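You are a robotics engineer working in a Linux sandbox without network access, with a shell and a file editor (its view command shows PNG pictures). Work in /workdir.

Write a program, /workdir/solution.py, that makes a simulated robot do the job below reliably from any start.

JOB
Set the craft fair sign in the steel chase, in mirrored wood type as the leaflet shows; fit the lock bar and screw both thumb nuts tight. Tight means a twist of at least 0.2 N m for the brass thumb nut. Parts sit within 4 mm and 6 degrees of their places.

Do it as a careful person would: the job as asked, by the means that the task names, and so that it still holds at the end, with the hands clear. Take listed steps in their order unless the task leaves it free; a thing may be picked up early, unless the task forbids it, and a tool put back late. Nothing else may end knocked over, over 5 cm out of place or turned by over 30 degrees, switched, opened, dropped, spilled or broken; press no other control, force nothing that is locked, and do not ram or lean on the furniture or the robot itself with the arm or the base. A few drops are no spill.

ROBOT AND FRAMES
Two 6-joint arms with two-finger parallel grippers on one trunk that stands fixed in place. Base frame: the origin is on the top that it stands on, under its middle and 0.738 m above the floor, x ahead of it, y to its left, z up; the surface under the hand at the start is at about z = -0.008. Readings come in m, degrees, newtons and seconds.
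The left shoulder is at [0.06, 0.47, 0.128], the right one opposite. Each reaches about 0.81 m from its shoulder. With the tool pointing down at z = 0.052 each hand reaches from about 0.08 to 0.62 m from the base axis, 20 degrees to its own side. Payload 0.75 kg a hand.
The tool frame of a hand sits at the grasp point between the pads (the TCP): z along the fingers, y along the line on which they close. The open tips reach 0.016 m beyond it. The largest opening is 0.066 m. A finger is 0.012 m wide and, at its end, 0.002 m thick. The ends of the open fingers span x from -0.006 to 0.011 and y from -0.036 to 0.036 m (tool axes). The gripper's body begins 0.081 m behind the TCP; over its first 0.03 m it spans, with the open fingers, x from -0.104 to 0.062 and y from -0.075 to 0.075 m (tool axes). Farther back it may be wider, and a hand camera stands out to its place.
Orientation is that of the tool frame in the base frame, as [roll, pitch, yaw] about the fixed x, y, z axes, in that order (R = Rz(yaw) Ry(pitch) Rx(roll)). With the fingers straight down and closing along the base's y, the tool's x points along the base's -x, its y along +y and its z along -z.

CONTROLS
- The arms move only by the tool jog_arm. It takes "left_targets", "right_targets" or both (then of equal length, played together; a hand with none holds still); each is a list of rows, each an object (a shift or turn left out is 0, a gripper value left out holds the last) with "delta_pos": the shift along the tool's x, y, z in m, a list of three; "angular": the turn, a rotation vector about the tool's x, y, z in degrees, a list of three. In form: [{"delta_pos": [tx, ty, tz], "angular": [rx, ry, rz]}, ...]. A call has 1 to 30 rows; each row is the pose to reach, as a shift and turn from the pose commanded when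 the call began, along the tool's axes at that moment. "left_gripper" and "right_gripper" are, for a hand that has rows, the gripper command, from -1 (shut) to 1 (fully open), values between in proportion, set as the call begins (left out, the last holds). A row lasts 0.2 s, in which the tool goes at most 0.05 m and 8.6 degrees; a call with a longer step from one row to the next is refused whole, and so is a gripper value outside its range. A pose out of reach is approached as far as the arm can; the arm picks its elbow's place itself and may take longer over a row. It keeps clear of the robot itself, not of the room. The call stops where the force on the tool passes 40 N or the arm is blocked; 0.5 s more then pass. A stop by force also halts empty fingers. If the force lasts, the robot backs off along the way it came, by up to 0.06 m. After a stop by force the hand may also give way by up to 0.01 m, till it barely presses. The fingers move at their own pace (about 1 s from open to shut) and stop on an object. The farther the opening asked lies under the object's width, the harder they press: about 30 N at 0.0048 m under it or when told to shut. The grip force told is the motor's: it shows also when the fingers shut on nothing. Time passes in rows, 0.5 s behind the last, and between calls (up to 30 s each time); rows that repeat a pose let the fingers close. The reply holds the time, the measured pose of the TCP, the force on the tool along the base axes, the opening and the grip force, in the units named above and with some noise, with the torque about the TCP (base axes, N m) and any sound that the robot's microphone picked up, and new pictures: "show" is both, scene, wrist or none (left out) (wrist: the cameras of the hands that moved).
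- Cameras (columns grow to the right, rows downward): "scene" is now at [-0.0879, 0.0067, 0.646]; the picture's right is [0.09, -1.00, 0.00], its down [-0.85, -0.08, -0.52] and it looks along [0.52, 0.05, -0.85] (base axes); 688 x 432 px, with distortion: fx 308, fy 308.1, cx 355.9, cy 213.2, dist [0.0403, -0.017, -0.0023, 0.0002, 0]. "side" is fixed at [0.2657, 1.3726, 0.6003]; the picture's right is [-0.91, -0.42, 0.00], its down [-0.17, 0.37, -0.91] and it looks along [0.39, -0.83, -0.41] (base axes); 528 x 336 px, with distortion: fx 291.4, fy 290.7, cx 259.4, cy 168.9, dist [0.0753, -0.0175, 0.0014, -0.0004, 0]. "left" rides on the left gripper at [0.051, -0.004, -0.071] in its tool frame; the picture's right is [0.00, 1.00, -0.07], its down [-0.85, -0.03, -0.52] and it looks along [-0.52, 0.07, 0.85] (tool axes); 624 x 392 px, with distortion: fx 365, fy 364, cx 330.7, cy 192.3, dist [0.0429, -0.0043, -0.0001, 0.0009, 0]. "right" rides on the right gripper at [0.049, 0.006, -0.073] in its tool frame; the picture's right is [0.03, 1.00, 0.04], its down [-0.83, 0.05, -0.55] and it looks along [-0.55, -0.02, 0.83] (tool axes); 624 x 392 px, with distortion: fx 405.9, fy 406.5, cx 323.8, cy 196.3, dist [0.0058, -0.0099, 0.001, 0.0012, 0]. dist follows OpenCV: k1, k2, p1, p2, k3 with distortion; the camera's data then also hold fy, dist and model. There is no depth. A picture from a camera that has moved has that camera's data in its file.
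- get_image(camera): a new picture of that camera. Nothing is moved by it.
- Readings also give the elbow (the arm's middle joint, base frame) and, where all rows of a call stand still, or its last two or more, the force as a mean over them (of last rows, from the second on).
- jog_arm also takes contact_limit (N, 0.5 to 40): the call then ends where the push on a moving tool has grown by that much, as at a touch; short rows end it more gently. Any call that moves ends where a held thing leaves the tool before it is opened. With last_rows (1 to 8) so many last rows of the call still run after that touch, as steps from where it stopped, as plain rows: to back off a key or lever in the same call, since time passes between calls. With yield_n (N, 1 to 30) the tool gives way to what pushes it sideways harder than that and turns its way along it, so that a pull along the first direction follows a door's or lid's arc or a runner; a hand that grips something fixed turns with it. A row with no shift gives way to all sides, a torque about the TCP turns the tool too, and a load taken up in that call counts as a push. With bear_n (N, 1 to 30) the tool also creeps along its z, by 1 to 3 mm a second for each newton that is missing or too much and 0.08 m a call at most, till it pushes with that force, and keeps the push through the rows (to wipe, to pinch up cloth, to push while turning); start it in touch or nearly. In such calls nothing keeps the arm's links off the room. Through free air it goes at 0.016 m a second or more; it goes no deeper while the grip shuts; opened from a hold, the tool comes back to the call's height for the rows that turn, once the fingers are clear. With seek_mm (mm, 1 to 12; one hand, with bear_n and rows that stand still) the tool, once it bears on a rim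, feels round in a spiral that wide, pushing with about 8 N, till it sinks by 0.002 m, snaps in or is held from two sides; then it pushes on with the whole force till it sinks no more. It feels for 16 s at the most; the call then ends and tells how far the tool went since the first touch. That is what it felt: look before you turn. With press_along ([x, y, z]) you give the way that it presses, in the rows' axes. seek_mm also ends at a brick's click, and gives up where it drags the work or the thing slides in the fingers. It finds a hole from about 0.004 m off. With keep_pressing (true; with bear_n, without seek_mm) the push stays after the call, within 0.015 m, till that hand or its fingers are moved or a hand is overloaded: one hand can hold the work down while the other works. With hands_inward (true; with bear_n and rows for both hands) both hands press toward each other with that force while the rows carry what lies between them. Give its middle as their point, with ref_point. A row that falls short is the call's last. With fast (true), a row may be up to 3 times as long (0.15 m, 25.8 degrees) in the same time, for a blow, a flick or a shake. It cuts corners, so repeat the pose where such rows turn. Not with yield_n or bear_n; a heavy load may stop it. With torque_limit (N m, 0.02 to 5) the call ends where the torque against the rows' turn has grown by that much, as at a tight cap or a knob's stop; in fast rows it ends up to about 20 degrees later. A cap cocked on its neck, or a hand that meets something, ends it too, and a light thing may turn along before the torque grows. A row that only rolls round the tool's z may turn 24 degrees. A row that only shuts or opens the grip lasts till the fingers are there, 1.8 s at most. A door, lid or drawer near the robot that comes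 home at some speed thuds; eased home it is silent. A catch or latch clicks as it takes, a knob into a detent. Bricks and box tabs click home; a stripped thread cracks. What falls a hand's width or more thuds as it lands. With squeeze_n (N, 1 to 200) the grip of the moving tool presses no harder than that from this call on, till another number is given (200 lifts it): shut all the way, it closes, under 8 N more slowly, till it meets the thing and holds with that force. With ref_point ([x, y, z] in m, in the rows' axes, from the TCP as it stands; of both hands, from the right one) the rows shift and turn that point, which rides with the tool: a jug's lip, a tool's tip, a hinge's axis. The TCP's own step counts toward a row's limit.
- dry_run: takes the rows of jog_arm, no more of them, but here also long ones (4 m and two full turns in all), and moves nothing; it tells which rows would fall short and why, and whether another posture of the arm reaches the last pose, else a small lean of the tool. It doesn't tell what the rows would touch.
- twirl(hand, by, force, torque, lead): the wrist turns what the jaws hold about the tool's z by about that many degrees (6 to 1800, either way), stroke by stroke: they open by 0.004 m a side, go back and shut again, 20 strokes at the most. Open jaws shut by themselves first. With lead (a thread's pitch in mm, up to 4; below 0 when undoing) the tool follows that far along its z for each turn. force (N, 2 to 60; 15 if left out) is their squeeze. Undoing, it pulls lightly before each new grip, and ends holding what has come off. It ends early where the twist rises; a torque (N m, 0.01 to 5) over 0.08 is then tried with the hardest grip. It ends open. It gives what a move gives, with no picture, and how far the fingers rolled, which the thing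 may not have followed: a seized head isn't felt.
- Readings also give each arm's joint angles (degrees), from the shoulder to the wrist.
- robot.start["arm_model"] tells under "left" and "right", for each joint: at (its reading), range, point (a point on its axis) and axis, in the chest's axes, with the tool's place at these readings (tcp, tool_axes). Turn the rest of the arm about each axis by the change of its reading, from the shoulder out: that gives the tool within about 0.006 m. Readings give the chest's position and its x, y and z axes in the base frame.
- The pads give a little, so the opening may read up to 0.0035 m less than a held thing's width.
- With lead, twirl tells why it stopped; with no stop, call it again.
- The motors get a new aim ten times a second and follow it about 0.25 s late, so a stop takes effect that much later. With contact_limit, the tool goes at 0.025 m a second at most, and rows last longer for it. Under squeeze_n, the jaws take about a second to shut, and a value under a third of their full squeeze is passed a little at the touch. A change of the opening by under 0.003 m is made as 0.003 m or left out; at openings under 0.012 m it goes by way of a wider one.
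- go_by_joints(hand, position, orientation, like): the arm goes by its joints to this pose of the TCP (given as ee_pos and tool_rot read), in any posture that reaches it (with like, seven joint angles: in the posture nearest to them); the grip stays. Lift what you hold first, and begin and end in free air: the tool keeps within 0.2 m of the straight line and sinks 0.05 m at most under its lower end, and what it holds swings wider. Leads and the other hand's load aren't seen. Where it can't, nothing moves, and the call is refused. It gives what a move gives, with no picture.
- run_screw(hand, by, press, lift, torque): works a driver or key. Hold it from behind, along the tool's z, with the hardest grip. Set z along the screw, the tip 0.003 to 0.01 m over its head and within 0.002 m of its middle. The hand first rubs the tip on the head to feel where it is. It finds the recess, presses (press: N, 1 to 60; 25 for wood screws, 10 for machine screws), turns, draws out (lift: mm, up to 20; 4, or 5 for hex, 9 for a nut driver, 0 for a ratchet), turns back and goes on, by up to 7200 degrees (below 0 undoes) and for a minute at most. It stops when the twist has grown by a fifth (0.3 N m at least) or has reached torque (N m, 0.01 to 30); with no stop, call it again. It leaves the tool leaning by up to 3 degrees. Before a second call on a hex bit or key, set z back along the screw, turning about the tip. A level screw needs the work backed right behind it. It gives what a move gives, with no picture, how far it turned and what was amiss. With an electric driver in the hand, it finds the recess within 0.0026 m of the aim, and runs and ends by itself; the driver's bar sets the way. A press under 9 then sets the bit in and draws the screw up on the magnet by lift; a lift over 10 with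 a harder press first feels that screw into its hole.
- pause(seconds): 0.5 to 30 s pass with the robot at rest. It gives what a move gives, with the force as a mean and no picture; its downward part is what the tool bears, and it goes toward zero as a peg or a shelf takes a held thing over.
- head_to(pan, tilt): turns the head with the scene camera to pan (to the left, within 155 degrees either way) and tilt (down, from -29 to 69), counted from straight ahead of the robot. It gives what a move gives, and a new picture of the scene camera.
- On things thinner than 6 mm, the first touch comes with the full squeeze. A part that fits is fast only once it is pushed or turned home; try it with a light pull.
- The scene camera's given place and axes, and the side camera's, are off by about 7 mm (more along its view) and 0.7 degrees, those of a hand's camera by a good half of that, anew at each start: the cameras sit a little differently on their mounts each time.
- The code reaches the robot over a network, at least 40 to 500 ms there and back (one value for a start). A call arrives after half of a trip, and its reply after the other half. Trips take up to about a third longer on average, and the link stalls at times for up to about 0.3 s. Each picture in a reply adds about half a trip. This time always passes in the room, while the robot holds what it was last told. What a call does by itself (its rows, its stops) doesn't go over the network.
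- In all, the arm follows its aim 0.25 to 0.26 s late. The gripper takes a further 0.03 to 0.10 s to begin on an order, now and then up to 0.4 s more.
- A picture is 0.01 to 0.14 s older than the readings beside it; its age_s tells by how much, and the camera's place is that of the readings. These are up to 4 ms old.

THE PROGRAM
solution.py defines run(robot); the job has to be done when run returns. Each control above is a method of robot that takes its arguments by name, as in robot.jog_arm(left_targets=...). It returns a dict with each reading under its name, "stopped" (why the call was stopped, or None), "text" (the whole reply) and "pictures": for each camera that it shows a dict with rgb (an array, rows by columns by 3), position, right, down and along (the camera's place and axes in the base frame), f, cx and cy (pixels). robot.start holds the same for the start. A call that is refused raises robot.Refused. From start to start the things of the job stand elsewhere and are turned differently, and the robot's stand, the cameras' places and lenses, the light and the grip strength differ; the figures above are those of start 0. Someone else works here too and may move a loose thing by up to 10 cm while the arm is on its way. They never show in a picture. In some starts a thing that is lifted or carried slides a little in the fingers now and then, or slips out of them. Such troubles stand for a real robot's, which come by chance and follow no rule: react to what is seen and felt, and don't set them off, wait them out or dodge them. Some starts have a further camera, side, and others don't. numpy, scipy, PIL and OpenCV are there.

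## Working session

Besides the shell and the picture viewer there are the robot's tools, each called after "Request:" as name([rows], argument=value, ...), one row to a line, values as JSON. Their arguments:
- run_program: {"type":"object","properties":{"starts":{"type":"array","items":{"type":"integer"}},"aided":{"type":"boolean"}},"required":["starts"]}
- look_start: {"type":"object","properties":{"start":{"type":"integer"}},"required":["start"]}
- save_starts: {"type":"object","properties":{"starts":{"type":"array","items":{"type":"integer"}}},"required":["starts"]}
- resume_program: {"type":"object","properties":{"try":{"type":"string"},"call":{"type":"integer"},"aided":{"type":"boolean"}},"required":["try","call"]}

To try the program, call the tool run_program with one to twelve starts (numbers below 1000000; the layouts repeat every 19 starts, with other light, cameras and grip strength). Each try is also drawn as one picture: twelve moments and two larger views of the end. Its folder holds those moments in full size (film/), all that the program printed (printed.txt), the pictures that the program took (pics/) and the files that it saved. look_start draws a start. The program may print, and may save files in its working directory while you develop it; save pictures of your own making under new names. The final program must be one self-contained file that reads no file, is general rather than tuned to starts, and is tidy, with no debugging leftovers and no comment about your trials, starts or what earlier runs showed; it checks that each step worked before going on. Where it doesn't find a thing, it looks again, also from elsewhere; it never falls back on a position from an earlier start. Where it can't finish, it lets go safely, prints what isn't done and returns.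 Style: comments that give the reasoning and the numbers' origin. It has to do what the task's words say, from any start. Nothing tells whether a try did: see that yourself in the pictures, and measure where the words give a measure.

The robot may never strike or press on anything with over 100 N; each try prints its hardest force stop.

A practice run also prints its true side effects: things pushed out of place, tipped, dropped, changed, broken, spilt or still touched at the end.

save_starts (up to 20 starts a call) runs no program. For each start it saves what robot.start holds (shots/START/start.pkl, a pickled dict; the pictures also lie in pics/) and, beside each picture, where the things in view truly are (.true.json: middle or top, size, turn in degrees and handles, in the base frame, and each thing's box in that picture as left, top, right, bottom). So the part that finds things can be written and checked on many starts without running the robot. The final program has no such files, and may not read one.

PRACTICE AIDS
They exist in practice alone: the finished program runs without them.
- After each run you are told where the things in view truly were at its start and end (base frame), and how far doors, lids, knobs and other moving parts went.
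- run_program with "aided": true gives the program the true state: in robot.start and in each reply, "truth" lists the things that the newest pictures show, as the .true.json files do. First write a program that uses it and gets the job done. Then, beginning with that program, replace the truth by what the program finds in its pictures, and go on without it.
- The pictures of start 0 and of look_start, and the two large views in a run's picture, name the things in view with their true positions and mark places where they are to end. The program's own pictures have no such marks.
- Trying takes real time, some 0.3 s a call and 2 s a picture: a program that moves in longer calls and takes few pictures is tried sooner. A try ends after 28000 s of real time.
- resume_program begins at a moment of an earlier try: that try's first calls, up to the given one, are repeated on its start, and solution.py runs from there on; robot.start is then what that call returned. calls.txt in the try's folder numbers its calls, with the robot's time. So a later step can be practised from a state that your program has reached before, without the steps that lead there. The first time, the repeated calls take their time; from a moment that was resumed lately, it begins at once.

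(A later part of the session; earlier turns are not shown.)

```bash
cd /workdir && cat src/50_parts* src/55_find*
```

```text
# ------------------------------------------------------------------------------------------------
# The parts
# ------------------------------------------------------------------------------------------------

# The line as the leaflet shows it, from left to right with the rail at the top. Type reads
# backward, so it prints CRAFT * FAIR. The leaflet's steps (FAIR, flower, CRAFT) run the same way.
LINE = "RIAF*TFARC"

# All sizes below are measured in close pictures. A set is larger or smaller by some percent as a
# whole; that scale is measured on the chase.
BLOCK_LENGTH, BLOCK_WOOD, BLOCK_TOP = 34, 19.5, 22
BLOCK_WIDTHS = {"R": 26.5, "I": 13.15, "A": 28.3, "F": 20.85, "*": 31.2, "T": 22.7, "C": 24.6}
# In the chase's frame x points to the rail and y to the start of the line.
CHASE_HALF = (39.65, 181.3)
PLATE_TOP, RAIL_TOP, RAIL_FACE, END_BLOCK_FACE, SLOT_END = 8.7, 18.3, 21.4, -10.9, 122.85
STUD_X, STUD_Y, STUD_TOP, STUD_RADIUS = -24.35, 162.5, 31.15, 3
BAR_HALF, BAR_TOP, BAR_HOLE = (10.42, 179.45), 11.3, 3.3
# The nut's width is over the ridges of its knurl; its radius is that of the mean outline. It stands
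# on a plain boss.
NUT_WIDTH, NUT_RADIUS, NUT_TOP, NUT_HOLE, BOSS_RADIUS, BOSS_TOP = 23.3, 11.25, 15, 3.08, 7.7, 4.5


def arc(middle, radii, first, last):
    return [(middle + radii[0] * np.cos(a), radii[1] * np.sin(a)) for a in np.radians(np.linspace(first, last, 17))]


def petals():
    petal = ((-30, 8.4), (-19, 11.1), (-12, 12.7), (-5, 13.7), (5, 13.7), (12, 12.7), (19, 11.1))
    return [(-r * np.sin((a + k) * DEGREE), r * np.cos((a + k) * DEGREE)) for k in range(0, 360, 60) for a, r in petal]


# The raised, mirrored signs, y toward the letter's top: rims run anticlockwise, holes clockwise.
GLYPHS = {
    "R": [[(11.2, 14.5), (-2, 14.5), (-5.2, 14), (-7.9, 12.3), (-9.7, 9.4), (-10.1, 5.2), (-9.5, 2.2), (-7.9, -0.3),
           (-4.8, -2.7), (-11.1, -14.5), (-5.6, -14.5), (0.1, -3.4), (6.3, -3.4), (6.3, -14.5), (11.2, -14.5)],
          [(-4, 9), (-1.4, 10), (6.3, 10), (6.3, 1.2), (-2, 1.2), (-4.4, 2.8), (-5.1, 6.1)]],
    "I": [[(3.65, 14.5), (-3.65, 14.5), (-3.65, -14.5), (3.65, -14.5)]],
    "A": [[(3, 14.5), (-3, 14.5), (-12.1, -14.5), (-7.1, -14.5), (-4.9, -7), (4.9, -7), (7.1, -14.5), (12.1, -14.5)],
          [(0, 9.7), (3.7, -2.5), (-3.7, -2.5)]],
    "F": [[(8.3, 14.5), (-8.3, 14.5), (-8.3, 10), (3.8, 10), (3.8, 0.8), (-7.9, 0.8), (-7.9, -3.7), (3.8, -3.7),
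           (3.8, -14.5), (8.3, -14.5)]],
    "*": [petals()],
    "T": [[(9.3, 14.5), (-9.3, 14.5), (-9.3, 10), (-2.3, 10), (-2.3, -14.5), (2.3, -14.5), (2.3, 10), (9.3, 10)]],
    "C": [arc(-0.65, (11.1, 14.8), -152.6, 152.6) + arc(-0.65, (6.7, 10.3), 150, -150)],
}


def box_lines(low, high, eye):
    """The edges of a box that belong to a face turned to the eye."""
    bounds = np.array([low, high], float)
    facing = np.array([eye < bounds[0], eye > bounds[1]])
    lines = []
    for one, other in ((1, 2), (2, 0), (0, 1)):
        for i, j in itertools.product((0, 1), repeat=2):
            if facing[i, one] or facing[j, other]:
                line = bounds.copy()
                line[:, one], line[:, other] = bounds[i, one], bounds[j, other]
                lines.append(line)
    return lines


def join_outlines(plain, dark=()):
    """Points, tangents, and whether it is dark to their left, of both kinds of sampled outlines."""
    points, tangents = (np.vstack(column) for column in zip(*plain, *dark))
    return points, tangents, np.arange(len(points)) >= sum(len(piece[0]) for piece in plain)


class Block:
    """Like the other shapes, it has its origin in the middle of its underside.

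    Grips are the lines along which the fingers may close, each with the width there. Let go at a
    lean of up to rights_itself degrees, a part falls flat: that is well short of its tipping point.
    """

    def __init__(self, sign):
        self.sign, self.width = sign, BLOCK_WIDTHS[sign]
        self.name = "flower" if sign == "*" else f"letter {sign}"
        self.ways = (0, 180) if sign in "I*" else (0,)
        self.high = np.array([self.width / 2, BLOCK_LENGTH / 2, BLOCK_WOOD])
        self.low = self.high * (-1, -1, 0)
        self.boxes = [(self.low, self.high + (BLOCK_TOP - BLOCK_WOOD) * Z)]
        self.grips = (Y, BLOCK_LENGTH), (X, self.width)
        self.rights_itself = np.arctan2(self.width, BLOCK_TOP) / DEGREE - 10
        loops = [np.c_[loop, np.zeros(len(loop))] for loop in GLYPHS[sign]]
        sides = [(loop[k - 1], loop[k]) for loop in loops for k in range(len(loop))]
        self.rim, self.tangents = sample_lines(sides, 1.2)
        self.print = np.zeros((400, 400), np.uint8)
        cv2.fillPoly(self.print, [(10 * loop[:, :2] + 200).round().astype(np.int32) for loop in loops], 1)

    def inked(self, points):
        cells = np.clip(10 * points[..., :2] + 200.5, 0, 399).astype(int)
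        return self.print[cells[..., 1], cells[..., 0]]

    def outline(self, eye):
        # The sign's walls are dark too: where one faces the eye, the wood begins at its foot.
        wall = (np.cross(self.tangents, Z) * (eye - self.rim)).sum(axis=1) > 0
        sign = self.rim + np.outer(np.where(wall, BLOCK_WOOD, BLOCK_TOP), Z), self.tangents
        legible = unit(eye - BLOCK_TOP * Z)[2] > 0.35
        return join_outlines([sample_lines(box_lines(self.low, self.high, eye), 2.5)], [sign] * int(legible))


class Chase:
    name = "chase"
    boxes = [np.array(box) for box in (
        ((-CHASE_HALF[0], -CHASE_HALF[1], 0), (*CHASE_HALF, PLATE_TOP)),
        ((RAIL_FACE, -CHASE_HALF[1], 0), (*CHASE_HALF, RAIL_TOP)),
        ((END_BLOCK_FACE, SLOT_END, 0), (*CHASE_HALF, RAIL_TOP)),
        ((END_BLOCK_FACE, -CHASE_HALF[1], 0), (CHASE_HALF[0], -SLOT_END, RAIL_TOP)),
        *(((STUD_X - STUD_RADIUS, y - STUD_RADIUS, 0), (STUD_X + STUD_RADIUS, y + STUD_RADIUS, STUD_TOP))
          for y in (STUD_Y, -STUD_Y)))]

    @staticmethod
    def outline(eye):
        x, y = CHASE_HALF
        top = [(x, 0), (x, y), (END_BLOCK_FACE, y), (END_BLOCK_FACE, SLOT_END), (RAIL_FACE, SLOT_END), (RAIL_FACE, 0)]
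        plate = [(-x, 0), (-x, y), (END_BLOCK_FACE, y)]
        half = np.array([((*a, z), (*b, z)) for path, z in ((top, RAIL_TOP), (plate, PLATE_TOP))
                         for a, b in zip(path, path[1:])])
        return join_outlines([sample_lines([*half, *(half * (1, -1, 1))], 3)])


class Bar:
    """The bar, with its origin so far along it from its middle."""

    name = "lock bar"
    grips = (X, 2 * BAR_HALF[0]), (Z, BAR_TOP)
    rights_itself = 52

    def __init__(self, origin):
        self.low = np.array([-BAR_HALF[0], -BAR_HALF[1] - origin, 0])
        self.high = np.array([BAR_HALF[0], BAR_HALF[1] - origin, BAR_TOP])
        self.boxes = [(self.low, self.high)]
        self.holes = STUD_Y - origin, -STUD_Y - origin

    def outline(self, eye):
        mouths = [np.array([0, y, BAR_TOP * (eye[2] > 0)]) for y in self.holes]
        holes = [sample_circle(mouth, BAR_HOLE, 24) for mouth in mouths if abs(unit(eye - mouth)[2]) > 0.4]
        return join_outlines([sample_lines(box_lines(self.low, self.high, eye), 3)], holes)


class Nut:
    name = "thumb nut"
    boxes = [np.array([(-NUT_RADIUS, -NUT_RADIUS, 0), (NUT_RADIUS, NUT_RADIUS, NUT_TOP)])]
    grips = [(turn(Z, yaw)[:3, 0], NUT_WIDTH) for yaw in range(0, 180, 30)]
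    rights_itself = 22

    @staticmethod
    def outline(eye):
        steep = unit(eye - NUT_TOP / 2 * Z)[2]
        top, bottom = (sample_circle(z * Z, NUT_RADIUS, 40) for z in (NUT_TOP, BOSS_TOP))
        holes = [sample_circle(NUT_TOP * (steep > 0) * Z, NUT_HOLE, 20)] * int(abs(steep) > 0.5)
        if steep > 0.5:
            return join_outlines([top], holes)

        def half(circle, side):
            return tuple(column[side * circle[0][:, :2] @ eye[:2] > 0] for column in circle)

        # Otherwise little but its silhouette stands out.
        aside = NUT_RADIUS * unit(np.cross(Z, eye))
        flanks = [(side + BOSS_TOP * Z, side + NUT_TOP * Z) for side in (aside, -aside)]
        rims = [half(top, 1 if steep < 0 else -1),
                half(sample_circle(0 * Z, BOSS_RADIUS, 28), -1 if -0.5 < steep < 0 else 1),
                half(bottom, -1 if steep < -0.5 else 1)]
        return join_outlines([sample_lines(flanks, 1.2 + 5 * steep**2), *rims], holes)


BLOCKS = {sign: Block(sign) for sign in GLYPHS}
CHASE, BAR, BAR_END, NUT = Chase(), Bar(0), Bar(STUD_Y), Nut()


@dataclass(eq=False)
class Part:
    """A shape at a pose. Support is the share of its outline that the pictures bore out.

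    Of an unread block only the wood has been seen, and on which side its sign is. Of a packed one
    only the sign counts, as its neighbours hide its edges.
    """

    shape: object
    pose: np.ndarray
    scale: float
    support: float = 0
    unread: bool = False
    packed: bool = False

    def point(self, nominal):
        return carry(self.pose, self.scale * np.array(nominal))

    @property
    def middle(self):
        return self.point(np.mean(self.shape.boxes[0], axis=0))

    @property
    def face(self):
        """The middle of its top."""
        return self.point(self.shape.boxes[0][1] * Z)

    def body(self, spacing=1000):
        """Points that fill its main box; just the corners if no spacing is given."""
        return self.point(lattice(*self.shape.boxes[0], spacing))

    @property
    def lean(self):
        return angle(self.pose[:3, 2], Z)

    def legible(self, view):
        return isinstance(self.shape, Block) and not self.unread and unit(view.eye - self.face) @ self.pose[:3, 2] > 0.6

    def showing(self, views):
        return [view for view in views
                if view.shows(self.body(10)).mean() > 0.7 and unit(view.eye - self.middle)[2] > 0.3]

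    def distance(self, points):
        local = carry(inverse(self.pose), points)
        distances = [box_distance(local, self.scale * low, self.scale * high) for low, high in self.shape.boxes]
        return np.min(distances, axis=0)

    def outline(self, view):
        """The part of its outline that lies in the free part of a picture."""
        points, tangents, rising = self.shape.outline(carry(inverse(self.pose), view.eye) / self.scale)
        shown = view.shows(self.point(points)) & ~np.where(rising, self.unread, self.packed)
        return self.point(points[shown]), tangents[shown] @ self.pose[:3, :3].T, rising[shown]


# How far a part may be from its first guess: along and about (degrees) its own axes, and in scale.
LYING = (10, 10, 0, 0, 0, 10, 0)
ON_SIDE = (0, 10, 10, 10, 0, 0, 0)
ON_END = (10, 0, 10, 0, 10, 0, 0)
UPRIGHT = (10, 10, 5, 0, 0, 10, 0)
STEADY = (4, 4, 4, 4, 4, 4, 0)
LOOSE = (10, 10, 10, 15, 15, 15, 0)
ON_STUD = (0.4, 0.4, 4, 1, 1, 0.2, 0)
RESIZED = (10, 10, 0, 0, 0, 10, 0.05)


def fit(part, views, freedom=LYING, reaches=(3, 2, 1, 0.7)):
    """The part moved till its outline lies on the pictures' edges, sought within reaches (mm)."""
    guess, part = part, replace(part, support=0)
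    axes = np.eye(7)
    axes[:6, :6] = np.kron(np.eye(2), part.pose[:3, :3])
    spread = np.maximum(freedom, 1e-5) * np.repeat([1, DEGREE, 1], (3, 3, 1))
    stiffness = axes / spread**2 @ axes.T
    for reach in reaches:
        rows = []
        for view in views:
            points, tangents, rising = part.outline(view)
            if len(points) < 12:
                continue
            within = max(2, round(reach * view.focal[0] / np.median(norm(points - view.eye, axis=1))))
            pixels, normals, weights = view.edges(points, tangents, rising, within)
            errors, slopes = view.pulls(points, pixels, normals)
            levers = points - part.pose[:3, 3]
            slopes = np.c_[slopes, np.cross(levers, slopes), (levers * slopes).sum(axis=1)]
            rows.append(np.c_[weights, errors / within, slopes / within])
        if not rows:
            return replace(guess, support=0)
        rows = np.vstack(rows)
        weights, errors, slopes = rows[:, 0], rows[:, 1], rows[:, 2:]
        drift = np.r_[gap(guess.pose, part.pose), part.scale - guess.scale]
        step, _ = robust_step(errors, slopes, weights, 0.2, stiffness, drift)
        support = np.mean(weights * np.exp(-((errors - slopes @ step) / 0.5) ** 2))
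        part = replace(part, pose=nudge(part.pose, step), scale=part.scale + step[6], support=support)
    return part


def best(parts):
    return max(parts, key=lambda part: part.support, default=None)


def distinct(parts, distance, merit=lambda part: part.support):
    """The best of each group of parts that lie on one spot."""
    kept = []
    for part in sorted(parts, key=merit, reverse=True):
        if all(norm(part.middle - other.middle) > distance for other in kept):
            kept.append(part)
    return kept
# ------------------------------------------------------------------------------------------------
# Finding the parts
# ------------------------------------------------------------------------------------------------

# The bench as a map of 2 mm cells: the board and a margin as wide as a part may be moved.
CELL = 2
BENCH = np.stack(np.meshgrid(*(np.arange(-half - 130, half + 130, CELL) for half in BOARD), [0.0], indexing="ij"),
                 axis=-1)[:, :, 0]
ON_BOARD = (abs(BENCH[..., :2]) < BLUE_FACE).all(axis=2)


def from_above(view, image, height):
    """An image as a map of the bench at a height, and where it is seen at under 55 degrees."""
    cells = BENCH + height * Z
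    pixels = view.project(cells)
    return pick(image, pixels), (pick(view.free, pixels) > 0) & (unit(view.eye - cells)[..., 2] > 0.57)


def colour_map(views, height, test):
    """The cells of which most views show a tint (green and blue over red) that passes the test."""
    votes = np.zeros(BENCH.shape[:2])
    for view in views:
        tint, seen = from_above(view, view.tint, height)
        votes += seen * np.where(test(tint[..., 0], tint[..., 1]), 1, -0.9)
    return votes > 0


def patches(cells):
    """The connected patches of a map, each as its cells' places, the largest first."""
    count, labels = cv2.connectedComponents(cv2.morphologyEx(cells.astype(np.uint8), cv2.MORPH_OPEN, disc(3)))
    return sorted((BENCH[labels == label] for label in range(1, count)), key=len, reverse=True)


def long_pose(patch):
    """The middle of a long patch with y along it, to the left, and its length."""
    corners = cv2.boxPoints(cv2.minAreaRect(patch[:, :2].astype(np.float32)))
    along = max(corners[1] - corners[0], corners[2] - corners[1], key=norm)
    along = along * np.copysign(1, along[1])
    return shift(*corners.mean(axis=0), 0) @ turn(Z, np.arctan2(-along[0], along[1]) / DEGREE), norm(along)


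def ground(point):
    return 0 if (abs(point[:2]) < BOARD).all() else TABLE


def slid(part, views, freedom, least):
    """A long part refitted from places along it, as its sides fit even where its ends don't.

    Gives None if it doesn't come to the least support.
    """
    guesses = [replace(part, pose=part.pose @ shift(0, along, 0)) for along in range(-60, 61, 10) if part]
< truncated lines 328-388 >
...0)]
    found = []
    for spot, height, (lie, freedom) in itertools.product(brass_spots(view), (0, 18, 28), lies):
        nut = Part(NUT, lie, scale)
        knurl = nut.point((BOSS_TOP + NUT_TOP) / 2 * Z)
        place = view.hit(view.project(spot), ground(spot) + height + knurl[2] - nut.body()[:, 2].min())
        found.append((fit(replace(nut, pose=moved(lie, place - knurl)), [view], freedom), LOOSE if height else freedom))
    return [(nut, freedom) for nut, freedom in found if nut.support > 0.5]


def find_nuts(views, scale):
    """The nuts that all pictures of their spots bear out."""
    merits = {}
    for nut, freedom in itertools.chain(*(nuts_in(view, scale) for view in views)):
        showing = nut.showing(views)
        nut = fit(nut, showing, freedom)
        # An upright nut's outline is the plainest, so it has to fit better. Most likely it is on the bench.
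        merit = nut.support - 0.1 * (nut.lean < 20)
        if merit > (0.52 if len(showing) > 1 else 0.65):
            merits[nut] = merit + 0.08 * (freedom != LOOSE)
    return distinct(merits, 20, merits.get)


class GlyphBank:
    """Small pictures of each sign at each turn and slant, as seen along the line of sight."""

    SIZE, STEP, SLIDE = 30, 1.5, 6

    def __init__(self):
        slants = [(0, 0), *((30, a) for a in range(0, 180, 45)), *((48, a) for a in range(0, 180, 30))]
        fine = self._plane(3 * self.SIZE, self.STEP / 3)
        self.entries, faces, prints = [], [], []
        for shape, (slant, way) in itertools.product(BLOCKS.values(), slants):
            for yaw in range(0, 360 // len(shape.ways), 15):
                axes = (turn(Z, way) @ turn(X, slant) @ turn(Z, yaw - way))[:3, :3]
                points = fine @ np.linalg.inv(axes[:2, :2]).T
                self.entries.append((shape, axes))
                faces.append(self._shrunk((abs(points) < shape.high[:2]).all(axis=2)) > 0.7)
                prints.append(-self._shrunk(shape.inked(points)))
        self.faces = np.array(faces, np.float32)
        self.areas = self.faces.sum(axis=1)
        prints = self.faces * (prints - ((self.faces * prints).sum(axis=1) / self.areas)[:, None])
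        self.prints = unit(prints).astype(np.float32)

    @staticmethod
    def _plane(count, step):
        return np.stack(np.meshgrid(*2 * [step * (np.arange(count) - (count - 1) / 2)]), axis=-1)

    @staticmethod
    def _shrunk(image):
        return cv2.GaussianBlur(image.astype(np.float32), (0, 0), 1.6)[1::3, 1::3].ravel()

    def guesses(self, view, spot, scale):
        """The blocks whose sign best correlates with the picture round a spot."""
        toward = unit(view.eye - spot)
        right = unit(np.cross(toward, view.camera[:3, 1]))
        sight = np.c_[right, np.cross(toward, right), toward]
        plane = spot + self._plane(3 * (self.SIZE + 2 * self.SLIDE), scale * self.STEP / 3) @ sight[:, :2].T
        # In green the red flower is as dark as the ink.
        patch = cv2.blur(pick(view.rgb, view.project(plane))[..., 1], (3, 3))[1::3, 1::3]
        windows = np.lib.stride_tricks.sliding_window_view(patch - patch.mean(), (self.SIZE, self.SIZE))
        windows = windows.reshape(-1, self.SIZE**2)
        spread = windows**2 @ self.faces.T - (windows @ self.faces.T) ** 2 / self.areas
        match = windows @ self.prints.T / np.sqrt(np.maximum(spread, 0) + 25 * self.areas)
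        slides = self._plane(2 * self.SLIDE + 1, scale * self.STEP).reshape(-1, 2) @ sight[:, :2].T
        peaks = match.max(axis=0)
        tried = []
        for index in np.argsort(-peaks)[:40]:
            shape, axes = self.entries[index]
            if peaks[index] < max(0.6, peaks.max() - 0.12) or shape in tried:
                continue
            tried.append(shape)
            face = spot + slides[match[:, index].argmax()]
            # Most blocks lie level; if not, a slant toward the camera and one away from it look alike.
            up, mirror = unit(np.cross(Z, np.cross(sight @ axes[:, 1], toward))), np.diag([1, 1, -1])
            level = frame(np.c_[np.cross(up, Z), up, Z], view.hit(view.project(face), ground(face) + scale * 21))
            for pose, freedom in ((level, UPRIGHT), (frame(sight @ axes, face), LOOSE),
                                  (frame(sight @ mirror @ axes @ mirror, face), LOOSE)):
                # The flower repeats every 60 degrees, but its block does not.
                for yaw in (0, 60, 120) if shape.sign == "*" else (0,):
                    guess = Part(shape, pose @ shift(0, 0, -scale * 21) @ turn(Z, yaw), scale)
                    yield fit(guess, [view], freedom, (5, 3, 2))


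@functools.cache
def glyph_bank():
    return GlyphBank()


def likeness(block, view):
    """The correlation of the picture with the ink and the wood that the block would show."""
    shape = block.shape
    eye = carry(inverse(block.pose), view.eye) / block.scale - BLOCK_TOP * Z
    if unit(eye)[2] < 0.35:
        return 0
    face = lattice(shape.high * (-1, -1, 1) + (1, 1, 0), shape.high - (1, 1, 0), 1.2)
    wall = eye / eye[2] * (BLOCK_TOP - BLOCK_WOOD)
    ink = np.mean([np.max([shape.inked(face + near + k * wall) for k in (0, 0.5, 1)], axis=0)
                   for near in 0.6 * np.array([X, Y, -X, -Y])], axis=0)
    shown = view.shows(block.point(face))
    if shown.mean() < 0.7:
        return 0
    red, green, blue = view.at(view.rgb, block.point(face[shown])).T
    wood = ink[shown] < 0.5
    # The wood is warm in colour and some three times as bright as the ink.
    if wood.all() or not wood.any() or blue[wood].mean() > 0.85 * red[wood].mean():
        return 0
    if green[wood].mean() < 1.35 * green[~wood].mean():
        return 0
    # Shade on the wood and gloss on the ink are cut off.
    green = np.log(np.clip(green, np.median(green[~wood]), np.median(green[wood])) + 5)
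    return -np.cov(ink[shown], green)[0, 1] / np.sqrt(ink[shown].var() * (green.var() + 0.002))


def levelled(part, view):
    """The part refitted as lying level, if it nearly does so on the table, the board or the chase.

    The bar may do so on its edge; a picture then tells little of its height.
    """
    on_edge = part.shape is BAR and part.lean > 45
    up = part.pose[:3, 0] * np.sign(part.pose[2, 0]) if on_edge else part.pose[:3, 2]
    rise = np.ptp(part.body() @ up)
    top = part.middle + up * rise / 2 if on_edge else part.face
    height = ground(top) if on_edge else min(TABLE, 0, part.scale * PLATE_TOP, key=lambda z: abs(z + rise - top[2]))
    off = 0 if on_edge else abs(height + rise - top[2])
    if angle(up, Z) > 12 or off > 6:
        return part
    pose = shift(*view.hit(view.project(top), height + rise)) @ aligned(np.eye(4), up, Z) @ shift(*-top) @ part.pose
    level = fit(replace(part, pose=pose), [view], ON_SIDE if on_edge else LYING, (2, 1, 0.7))
    # Nothing here is thin enough to prop a part up by a mm or two, so that much is the fit's error.
    nearly = angle(up, Z) < 5 and off < 3
    return level if level.support > part.support - (0.25 if nearly else 0.06) else part


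def block_at(view, spot, scale):
    """The block whose sign the picture shows round a spot, if any."""
    found = [fit(guess, [view], LOOSE, (2, 1, 0.7)) for guess in glyph_bank().guesses(view, spot, scale)]
    scores = [likeness(block, view) for block in found]
    # Any dark strip looks somewhat like an I, so that letter has to match better.
    ranks = {block: score + block.support - block.lean / 1000 for block, score in zip(found, scores)
             if min(score - 0.84, block.support - 0.58) > 0.08 * (block.shape.sign == "I")}
    return max(ranks, key=ranks.get, default=None)


def seen_again(part, view):
    """The part measured anew in a close picture; None if it isn't within about a centimetre."""
    legible, found = part.legible(view), []
    for offset in (0 * X, *np.vstack([4 * np.eye(3), -4 * np.eye(3), 8 * np.eye(3), -8 * np.eye(3)])):
        guess = replace(part, pose=part.pose @ shift(*offset))
        guess = fit(fit(guess, [view], STEADY, (4, 3)), [view], LOOSE if legible else STEADY, (2, 1.5, 1, 0.7))
        # In the hand's shadow a sign matches less well, which a good outline makes up for.
        if guess.support > 0.6 and (not legible or likeness(guess, view) + guess.support > 1.25):
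            found.append(guess)
            if guess.support > 0.78:
                break
    return best(found)


def seen_in_line(block, view):
    """A block measured anew as standing on the chase's plate, if it does."""
    pose = aligned(block.pose, block.pose[:3, 2], Z)
    pose[2, 3] = block.scale * PLATE_TOP
    found = best(fit(replace(block, pose=pose @ shift(along, 0, 0), packed=True), [view]) for along in (0, 3, -3))
    return found if found.support > 0.65 and likeness(found, view) > 0.85 else None


def seen_on_stud(nut, top, view):
    """A nut measured anew as sitting on a stud, if it does. That tells its height far better."""
    guesses = (replace(nut, pose=shift(*top) @ shift(0, 0, -depth)) for depth in (4, 8, 11))
    found = best(fit(guess, [view], ON_STUD) for guess in guesses)
    return found if found.support > 0.55 else None


def blocks_in(view, scale):
    """The blocks whose sign a picture shows.

    They are sought where there is much ink: strokes up to 12 mm wide that lack the warm colour of
    what is on both sides of them, or a spot that is redder than all round it.
    """
    warmth = np.maximum(cv2.blur(view.rgb[..., 0] - view.rgb[..., 2], (2, 2)), 0)
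    around = cv2.morphologyEx(warmth, cv2.MORPH_CLOSE, disc(2 * round(6 * view.focal[0] / view.eye[2]) + 3))
    strokes = (around > 15) & (warmth < 0.35 * around) & (view.tint[..., 1] < BLUE + 0.1)
    layers, seen = from_above(view, np.dstack([strokes, view.tint]), 16)
    red = (cv2.morphologyEx(layers[..., 1], cv2.MORPH_BLACKHAT, disc(17)) > 0.3) & (layers[..., 1] < -0.5)
    ink = cv2.GaussianBlur((layers[..., 0] + 0.5 * red) * seen, (0, 0), 4.5)
    peaks = (ink == cv2.dilate(ink, disc(11))) & (ink > 0.055)
    found = [block_at(view, spot + 16 * Z, scale) for spot in BENCH[peaks & seen]]
    return [levelled(block, view) for block in distinct(filter(None, found), 10)]


def readings(block, views):
    """The block's likeness in each view that has its whole sign in plain sight."""
    return [likeness(block, view) for view in views
            if block.legible(view) and view.shows(block.point(block.shape.rim + BLOCK_WOOD * Z)).mean() > 0.9]


def find_blocks(views, scale):
    """The blocks that one picture shows and the others bear out."""
    merits = {}
    for block in itertools.chain(*(blocks_in(view, scale) for view in views)):
        showing = block.showing(views)
        block = fit(block, showing, LOOSE if block.lean > 1 else LYING)
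        merit = sum(score - 0.35 for score in readings(block, showing))
        if merit > 0.45 and block.support > 0.5 and -4 < block.body()[:, 2].min() - TABLE < 50:
            merits[block] = merit + 0.2 * (block.lean < 1)
    return distinct(merits, 14, merits.get)


def oblongs(views, size):
    """The level poses at which the bench best shows the rim of a box's top, with how well it does."""
    ground_map = np.where((abs(BENCH[..., :2]) < BOARD).all(axis=2, keepdims=True), 0, TABLE)
    slopes, count = 0, 0.5
    for view in views:
        # In the mean of the views only those edges stay sharp that are truly at this height.
        light, seen = from_above(view, np.log(cv2.GaussianBlur(view.rgb, (0, 0), 1.2) + 10), ground_map + size[2])
        seen = cv2.erode(seen.astype(np.uint8), disc(3))[..., None]
        slopes, count = slopes + seen * np.array(np.gradient(light, axis=(0, 1))), count + seen
    slopes = (slopes / count).astype(np.float32)
    yaws, scores = range(0, 180, 12), []
    for yaw in yaws:
        axes, sides = turn(Z, yaw)[:2, :2], []
        cells = lattice((-24, -24), (24, 24), CELL).reshape(25, 25, 2) @ axes
        for across, along in ((0, 1), (1, 0)):
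            step, drift = (norm(np.tensordot(axes[:, k], slopes, 1), axis=2) for k in (across, along))
            edge = np.clip((step - drift) / 0.1, 0, 1).astype(np.float32)
            for side in (0.5, -0.5):
                line = np.maximum(CELL - abs(cells[..., across] - side * size[across]), 0)
                line *= abs(cells[..., along]) < size[along] / 2 - CELL
                sides.append(cv2.filter2D(edge, -1, line / line.sum()))
        scores.append(np.prod(np.add(sides, 0.15), axis=0))
    score = np.max(scores, axis=0)
    peaks = (score == cv2.dilate(score, disc(9))) & (score > 0.08)
    return [(value, shift(*spot[:2], ground(spot)) @ turn(Z, yaws[index]))
            for value, spot, index in zip(score[peaks], BENCH[peaks], np.argmax(scores, axis=0)[peaks])]


def inkiness(block, views):
    """Over 0 if the views show ink where the block has its sign, under 0 if they show bare wood."""
    face = block.point(lattice(block.shape.high * (-0.7, -0.7, 1.05), block.shape.high * (0.7, 0.7, 1.05), 2))
    votes = []
    for view in views:
        wood = view.at(view.rgb, block.middle * (1, 1, 0) + block.body()[:, 2].max() * Z)[0]
        red, green, blue = view.at(view.rgb, face).T + 4
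        # Shade darkens the wood but keeps it warm; black ink is grey, and red ink has little green.
        ink = (green < 0.4 * wood[1]) & ((blue > 0.7 * red) | (green < 0.4 * red))
        votes.append(max(0, unit(view.eye - block.face) @ block.pose[:3, 2]) * (ink.mean() - 0.2))
    return sum(votes)


def find_unread(views, shape, scale, vacant):
    """A block that lies on a side, an end or its face, on one of the spots that vacant allows."""
    found = []
    for lie, freedom in ((turn(Y, 90), ON_SIDE), (turn(X, 90), ON_END), (turn(X, 180), LYING)):
        size = scale * abs(lie[:3, :3]) @ (shape.high - shape.low)
        size[2] = scale * abs(lie[2, :3]) @ (shape.width, BLOCK_LENGTH, BLOCK_TOP)
        poses = [pose for _, pose in sorted(oblongs(views, size), key=lambda peak: -peak[0]) if vacant(pose[:3, 3])]
        for pose in poses[:4]:
            wood_middle = pose @ shift(0, 0, size[2] - scale * abs(lie[2, :3]) @ (shape.high - shape.low) / 2)
            for way in (0, 180):
                guess = wood_middle @ turn(Z, way) @ lie @ shift(0, 0, -scale * BLOCK_WOOD / 2)
                block = Part(shape, guess, scale, unread=True)
                showing = block.showing(views)
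                if len(showing) > 1:
                    block = fit(block, showing, freedom)
                    if block.support > 0.45: note('  unread', block.middle.round(), block.pose[:3, 2], block.support, inkiness(block, showing), len(showing))  #DEV
                    if block.support > 0.55:
                        found.append((block.support + 0.05 * np.tanh(3 * inkiness(block, showing)), block))
    return max(found, key=lambda entry: entry[0], default=(0, None))[1]
```

```bash
cd /workdir && sed -n 45,125p src/55_find.py && cat src/65_bench.py
```

```text
def slid(part, views, freedom, least):
    """A long part refitted from places along it, as its sides fit even where its ends don't.

    Gives None if it doesn't come to the least support.
    """
    guesses = [replace(part, pose=part.pose @ shift(0, along, 0)) for along in range(-60, 61, 10) if part]
    found = [fit(guess, views, freedom, (5, 3, 2, 1, 1)) for guess in guesses]
    return best(other for other in filter(None, [part, *found]) if other.support > least)


def find_chase(views):
    """The chase. With type in it, only its rail and end blocks show as steel, 14 mm off its middle."""
    steel = colour_map(views, 13, lambda green, blue: (abs(blue) < BLUE) & (abs(green) < 0.15))
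    found = []
    for narrowest in (11, 5):
        broad = cv2.morphologyEx((steel & ON_BOARD).astype(np.uint8), cv2.MORPH_OPEN, disc(narrowest))
        for patch in patches(broad)[:1]:
            pose, length = long_pose(patch)
            scale = np.clip(length / (2 * CHASE_HALF[1]), 0.95, 1.07)
            for way, aside in itertools.product((0, 180), (0, -14)):
                guess = Part(CHASE, pose @ turn(Z, way) @ shift(aside, 0, 0), scale)
                found.append(fit(guess, views, RESIZED, (10, 7, 4, 2, 1, 1)))
    return slid(best(found), views, RESIZED, 0.4)


def find_bar(views, scale):
    """The bar, flat or on its edge. It is the reddest wood, but glare can pale a stretch of it."""
    on_edge = shift(-scale * BAR_TOP / 2, 0, scale * BAR_HALF[0]) @ turn(Y, 90)
    found = []
    for limit in (-0.42, -0.35, -0.28):
        red = colour_map(views, 7, lambda green, blue: (green < limit) & (blue < limit))
        for patch in patches(cv2.morphologyEx(red.astype(np.uint8), cv2.MORPH_CLOSE, np.ones((1, 21)))):
            pose, length = long_pose(patch)
            if not 250 < length < 450 or len(patch) * CELL**2 > 45 * length:
                continue
            # The first fit is to the redness alone, where shadows make no edges.
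            tinted = [view.showing(400 * np.clip(view.tint[..., [0, 0, 0]] - limit, -0.1, 0.1)) for view in views]
            # One end of the patch or the other is an end of the bar.
            places = [pose @ shift(0, end * (length / 2 - scale * BAR_HALF[1]), ground(pose[:3, 3])) for end in (1, -1)]
            # A bar that has tipped off the board has its top turned away from it.
            away = turn(Z, 180 * (pose[:3, 0] @ pose[:3, 3] < 0))
            for lie, freedom in ((np.eye(4), LYING), (away @ on_edge, ON_SIDE)):
                rough = [fit(Part(BAR, place @ lie, scale), tinted, freedom, (9, 6, 4, 2)) for place in places]
                found += [fit(part, views, freedom, (2, 1, 1)) for part in rough]
        if found and best(found).support > 0.6:
            break
    bar = best(found)
    return slid(bar, views, ON_SIDE if bar and bar.lean > 45 else LYING, 0.3)


def brass_spots(view):
    """Brass has less blue to its green than any wood; how much less depends on the camera."""
    tint, seen = from_above(view, view.tint, NUT_TOP)
    spots = []
    for limit in (-1.5, -1.2, -0.9, -0.7, -0.5):
        for patch in patches(seen & (tint[..., 1] - tint[..., 0] < limit) & (tint[..., 0] > -0.5)):
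            spot = patch.mean(axis=0)
            if 200 < len(patch) * CELL**2 < 1000 and norm(patch - spot, axis=1).max() < 23:
                spots += [spot] * all(norm(spot - other) > 3 for other in spots)
    return [spot + NUT_TOP * Z for spot in spots]


def nuts_in(view, scale):
    """The nuts that a picture may show: on either end or on the rim, on the bench or on the chase."""
    lies = [(np.eye(4), LYING), (turn(X, 180), LYING)]
    lies += [(turn(Z, yaw) @ turn(Y, 90), ON_SIDE) for yaw in range(0, 360, 30)]
    found = []
    for spot, height, (lie, freedom) in itertools.product(brass_spots(view), (0, 18, 28), lies):
        nut = Part(NUT, lie, scale)
        knurl = nut.point((BOSS_TOP + NUT_TOP) / 2 * Z)
        place = view.hit(view.project(spot), ground(spot) + height + knurl[2] - nut.body()[:, 2].min())
        found.append((fit(replace(nut, pose=moved(lie, place - knurl)), [view], freedom), LOOSE if height else freedom))
    return [(nut, freedom) for nut, freedom in found if nut.support > 0.5]


def find_nuts(views, scale):
    """The nuts that all pictures of their spots bear out."""
    merits = {}
    for nut, freedom in itertools.chain(*(nuts_in(view, scale) for view in views)):
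# ------------------------------------------------------------------------------------------------
# What lies where, and where there is room for a hand
# ------------------------------------------------------------------------------------------------


@functools.cache
def hand_points(opening):
    """Points on a hand in its tool frame, and the distance that each should keep from things."""
    fingers = []
    for depth in (0, 4, 8, 14, 22, 32, 45, 60):
        back, out = depth * INNER_EDGE, depth * OUTER_EDGE
        finger = lattice((PAD_X[0] + back[0], opening / 2, TIP - depth),
                         (PAD_X[1] + out[0], opening / 2 + TIP_THICKNESS + out[1], TIP - depth), 4 + depth / 5)
        fingers += [finger, finger * (1, -1, 1)]
    # The gripper's body as the robot's description gives it, the camera and the wrist.
    bulk = [lattice((-104, -75, -111), (62, 75, -81), 30), lattice((35, -22, -80), (68, 22, -64), 22),
            lattice((-35, -35, -230), (35, 35, -140), 45)]
    points = np.vstack(fingers + bulk)
    return points, np.clip(0.08 * (TIP - points[:, 2]), 0, 8)


def surroundings(points, base):
    """How far points are from all that isn't a part, given the pose of the robot's base frame."""
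    far = 2000
    robot = carry(inverse(base), points)
    pole = norm(robot[:, :2], axis=1)
    mirrored = np.c_[robot[:, 0] - 60, abs(robot[:, 1]) - 470, robot[:, 2]]
    waist = norm(mirrored[:, :2], axis=1)
    return np.min([
        points[:, 2] - TABLE,
        box_distance(points, np.r_[-BOARD, -far], np.r_[BOARD, 0]),
        # The leaflet stands 15 mm or more behind the board and leans back by 33 degrees.
        np.maximum(0.85 * (BOARD[0] + 15 - points[:, 0]) + 0.52 * (points[:, 2] - TABLE), abs(points[:, 1]) - 300),
        # Other people's things, up to 100 mm high, may lie beyond the board's right end.
        np.maximum(0.8 * (points[:, 1] + BOARD[1] + 50) + 0.6 * (points[:, 2] - TABLE), points[:, 2] - 90),
        # The head's pole and its foot; each arm's plate, foot and shoulder. These are as large as
        # dry_run shows that the robot keeps clear of them.
        pole - 40, np.maximum(pole - 62, robot[:, 2] - 70),
        box_distance(mirrored, np.array([-far, -106, -far]), np.array([112, 106, 6])),
        np.maximum(waist - 113, robot[:, 2] - 88), np.maximum(waist - 55, robot[:, 2] - 200)], axis=0)


def slot(index):
    """A block's place in the chase's frame, with the line packed against its first end."""
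    along = SLOT_END - sum(BLOCK_WIDTHS[sign] for sign in LINE[:index]) - BLOCK_WIDTHS[LINE[index]] / 2
    return np.array([RAIL_FACE - BLOCK_LENGTH / 2, along, PLATE_TOP])


class Bench:
    """The parts where they were last seen."""

    def __init__(self):
        self.parts = []
        # The tool's poses for which a close look, a grip or a way down has failed.
        self.misses = []

    def of(self, *shapes):
        return [part for part in self.parts if part.shape in shapes]

    @property
    def blocks(self):
        return self.of(*BLOCKS.values())

    @property
    def chase(self):
        return self.of(CHASE)[0]

    @property
    def scale(self):
        return self.chase.scale

    def in_chase(self, nominal):
        """The pose at a place of the chase, with the chase's axes."""
        return frame(self.chase.pose[:3, :3], self.chase.point(nominal))

    def place(self, index):
        """The pose of a block in the line: its top points to the rail."""
        return self.in_chase(slot(index)) @ turn(Z, -90)

    def off_place(self, block, index):
        """How far a block is from a place in the line: mm along the chase's axes, and degrees."""
        place = self.place(index)
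        degrees = min(apart(place @ turn(Z, way), block.pose)[1] for way in block.shape.ways)
        return np.r_[gap(place, block.pose)[:3] @ self.chase.pose[:3, :3], degrees]

    def block_in(self, index):
        """The block that stands in a place of the line, if the right one does, near enough to be pushed home."""
        blocks = self.of(BLOCKS[LINE[index]])
        return next((block for block in blocks if (abs(self.off_place(block, index)) < (6, 6, 2, 10)).all()), None)

    @property
    def line(self):
        return [self.block_in(index) for index in range(len(LINE))]

    def stud_top(self, side):
        return self.chase.point((STUD_X, side * STUD_Y, STUD_TOP))

    def sits_on(self, nut, side):
        offset = nut.pose[:3, 3] - self.stud_top(side)
        return nut.shape is NUT and norm(offset[:2]) < 4 and offset[2] < -1.5

    def nut_on(self, side):
        return next((part for part in self.parts if self.sits_on(part, side)), None)

    def distance(self, points, base, ignore=()):
        near = [part for part in self.parts if part not in ignore and part.distance(points[0]) < 220]
        return np.min([surroundings(points, base), *(part.distance(points) for part in near)], axis=0)

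    def room(self, arm, tool, opening, ignore=()):
        """How many mm a hand has to spare at a pose."""
        points, margins = hand_points(round(opening))
        return (self.distance(carry(tool, points), arm.locator.base, ignore) - margins).min()

    def reachable(self, arm, tool, opening, ignore=(), room=0):
        """Whether a hand can get to a pose. Where it has failed twice, something unseen is in the way."""
        return (joint_room(arm.rough_joints(tool)) > 0 and self.room(arm, tool, opening, ignore) > room
                and sum(max(apart(tool, missed)) < 6 for missed in self.misses) < 2)

    def note(self, part):
        """Takes a part in, in place of what was thought to lie on its spot."""
        self.parts = [other for other in self.parts if other.shape is CHASE or part.distance(other.middle) > 0] + [part]

    def strike(self, part):
        self.parts = [other for other in self.parts if other is not part]

    def note_in_line(self, index, views):
        """Takes in the right block as standing in its place of the line, if a picture shows that."""
        guess = self.block_in(index) or Part(BLOCKS[LINE[index]], self.place(index), self.scale)
        for view in sorted(views, key=lambda view: norm(view.eye - guess.middle)):
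            if found := readings(guess, [view]) and seen_in_line(guess, view):
                self.note(replace(found, packed=False))
                return True
        return False

    def note_small_parts(self, views, base):
        """Takes in the blocks and nuts that pictures show, and strikes blocks that they show to be gone.

        What has been fitted is known from closer looks, so it is left as it is.
        """
        for index, block in enumerate(self.line):
            if not block:
                self.note_in_line(index, views)
        fitted = list(filter(None, [*self.line, self.nut_on(1), self.nut_on(-1)]))
        for block in self.blocks:
            scores = readings(block, views)
            if block not in fitted and scores and scores[-1] < 0.4:
                self.strike(block)
        for part in find_nuts(views, self.scale) + find_blocks(views, self.scale):
            if surroundings(part.middle[None], base) > 0 and all(other.distance(part.middle) > 0 for other in fitted):
                self.note(part)
        # Shade on yellow wood can pass for a nut on its rim. There are but two, so the likeliest are kept.
        for nut in sorted(self.of(NUT), key=lambda nut: (nut.lean < 8, nut.support))[:-2]:
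            self.strike(nut)

        def vacant(spot):
            return self.distance(np.array([spot + 15 * Z]), base) > 4

        for sign, shape in BLOCKS.items():
            if len(views) > 1 and len(self.of(shape)) < LINE.count(sign):
                self.parts += filter(None, [find_unread(views, shape, self.scale, vacant)])

    def recheck(self, part, view):
        """Measures a part anew in a close picture. If it isn't where it was, it is struck."""
        found = None
        if isinstance(part.shape, Block) and part.lean < 8 and self.chase.distance(part.pose[:3, 3]) < 3:
            found = seen_in_line(part, view)
        for side in (1, -1):
            if self.sits_on(part, side):
                found = seen_on_stud(part, self.stud_top(side), view)
        if not found:
            reach = norm(part.middle - view.eye)
            view = without(view, [block for block in self.blocks if norm(block.middle - view.eye) < reach], 0)
            found = seen_again(part, view)
            found = found and levelled(found, view)
        self.strike(part)
        if found:
            part.pose = found.pose
            self.note(part)
        return bool(found)

    def move_chase(self, pose):
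        """Gives the chase a new pose. What stands in it goes along; all these parts are returned."""
        change = pose @ inverse(self.chase.pose)
        inside = [part for part in self.parts if self.chase.distance(part.pose[:3, 3]) < 3]
        for part in inside:
            part.pose = change @ part.pose
        return inside

    def fit_chase(self, views, *limits, held=()):
        others = [part for part in (*self.parts, *held) if part is not self.chase]
        views = [without(view, others, 2) for view in views]
        return fit(self.chase, views, *limits), sum(len(self.chase.outline(view)[0]) for view in views)

    def recheck_chase(self, view, *held):
        """Measures the chase anew in a close picture. Its edges may be faint, so only a small shift is believed."""
        found, points = self.fit_chase([view], (1.5, 1.5, 0, 0, 0, 0.2, 0), held=held)
        note('  chase', six(gap(self.chase.pose, found.pose))[[0, 1, 5]], found.support, points)  #DEV
        if found.support > 0.6:
            self.move_chase(found.pose)
        elif found.support < 0.25 and points > 50:
            raise Stuck("the chase is not where it was seen")

    def refind_chase(self, views):
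        """Measures the chase anew in pictures of its whole length, as it may have been pushed."""
        found = best(self.fit_chase(views, LYING, reaches)[0] for reaches in ((3, 2, 1, 0.7), (10, 7, 4, 2, 1, 0.7)))
        note('  whole chase', six(gap(self.chase.pose, found.pose))[[0, 1, 5]], found.support)  #DEV
        if found.support < 0.4:
            raise Stuck("the chase is not where it was seen")
        self.move_chase(found.pose)


def without(view, parts, margin):
    """The view with some parts, and a margin in mm round them, taken out of its free area."""
    view = copy.copy(view)
    view.free = view.free.copy()
    for part in parts:
        low, high = part.shape.boxes[0]
        points = part.point(lattice(low - margin, high + margin, 40))
        points = points[(points - view.eye) @ view.camera[:3, 2] > 20]
        if len(points):
            cv2.fillConvexPoly(view.free, cv2.convexHull(view.project(points).astype(np.int32)), 0)
    return view
```

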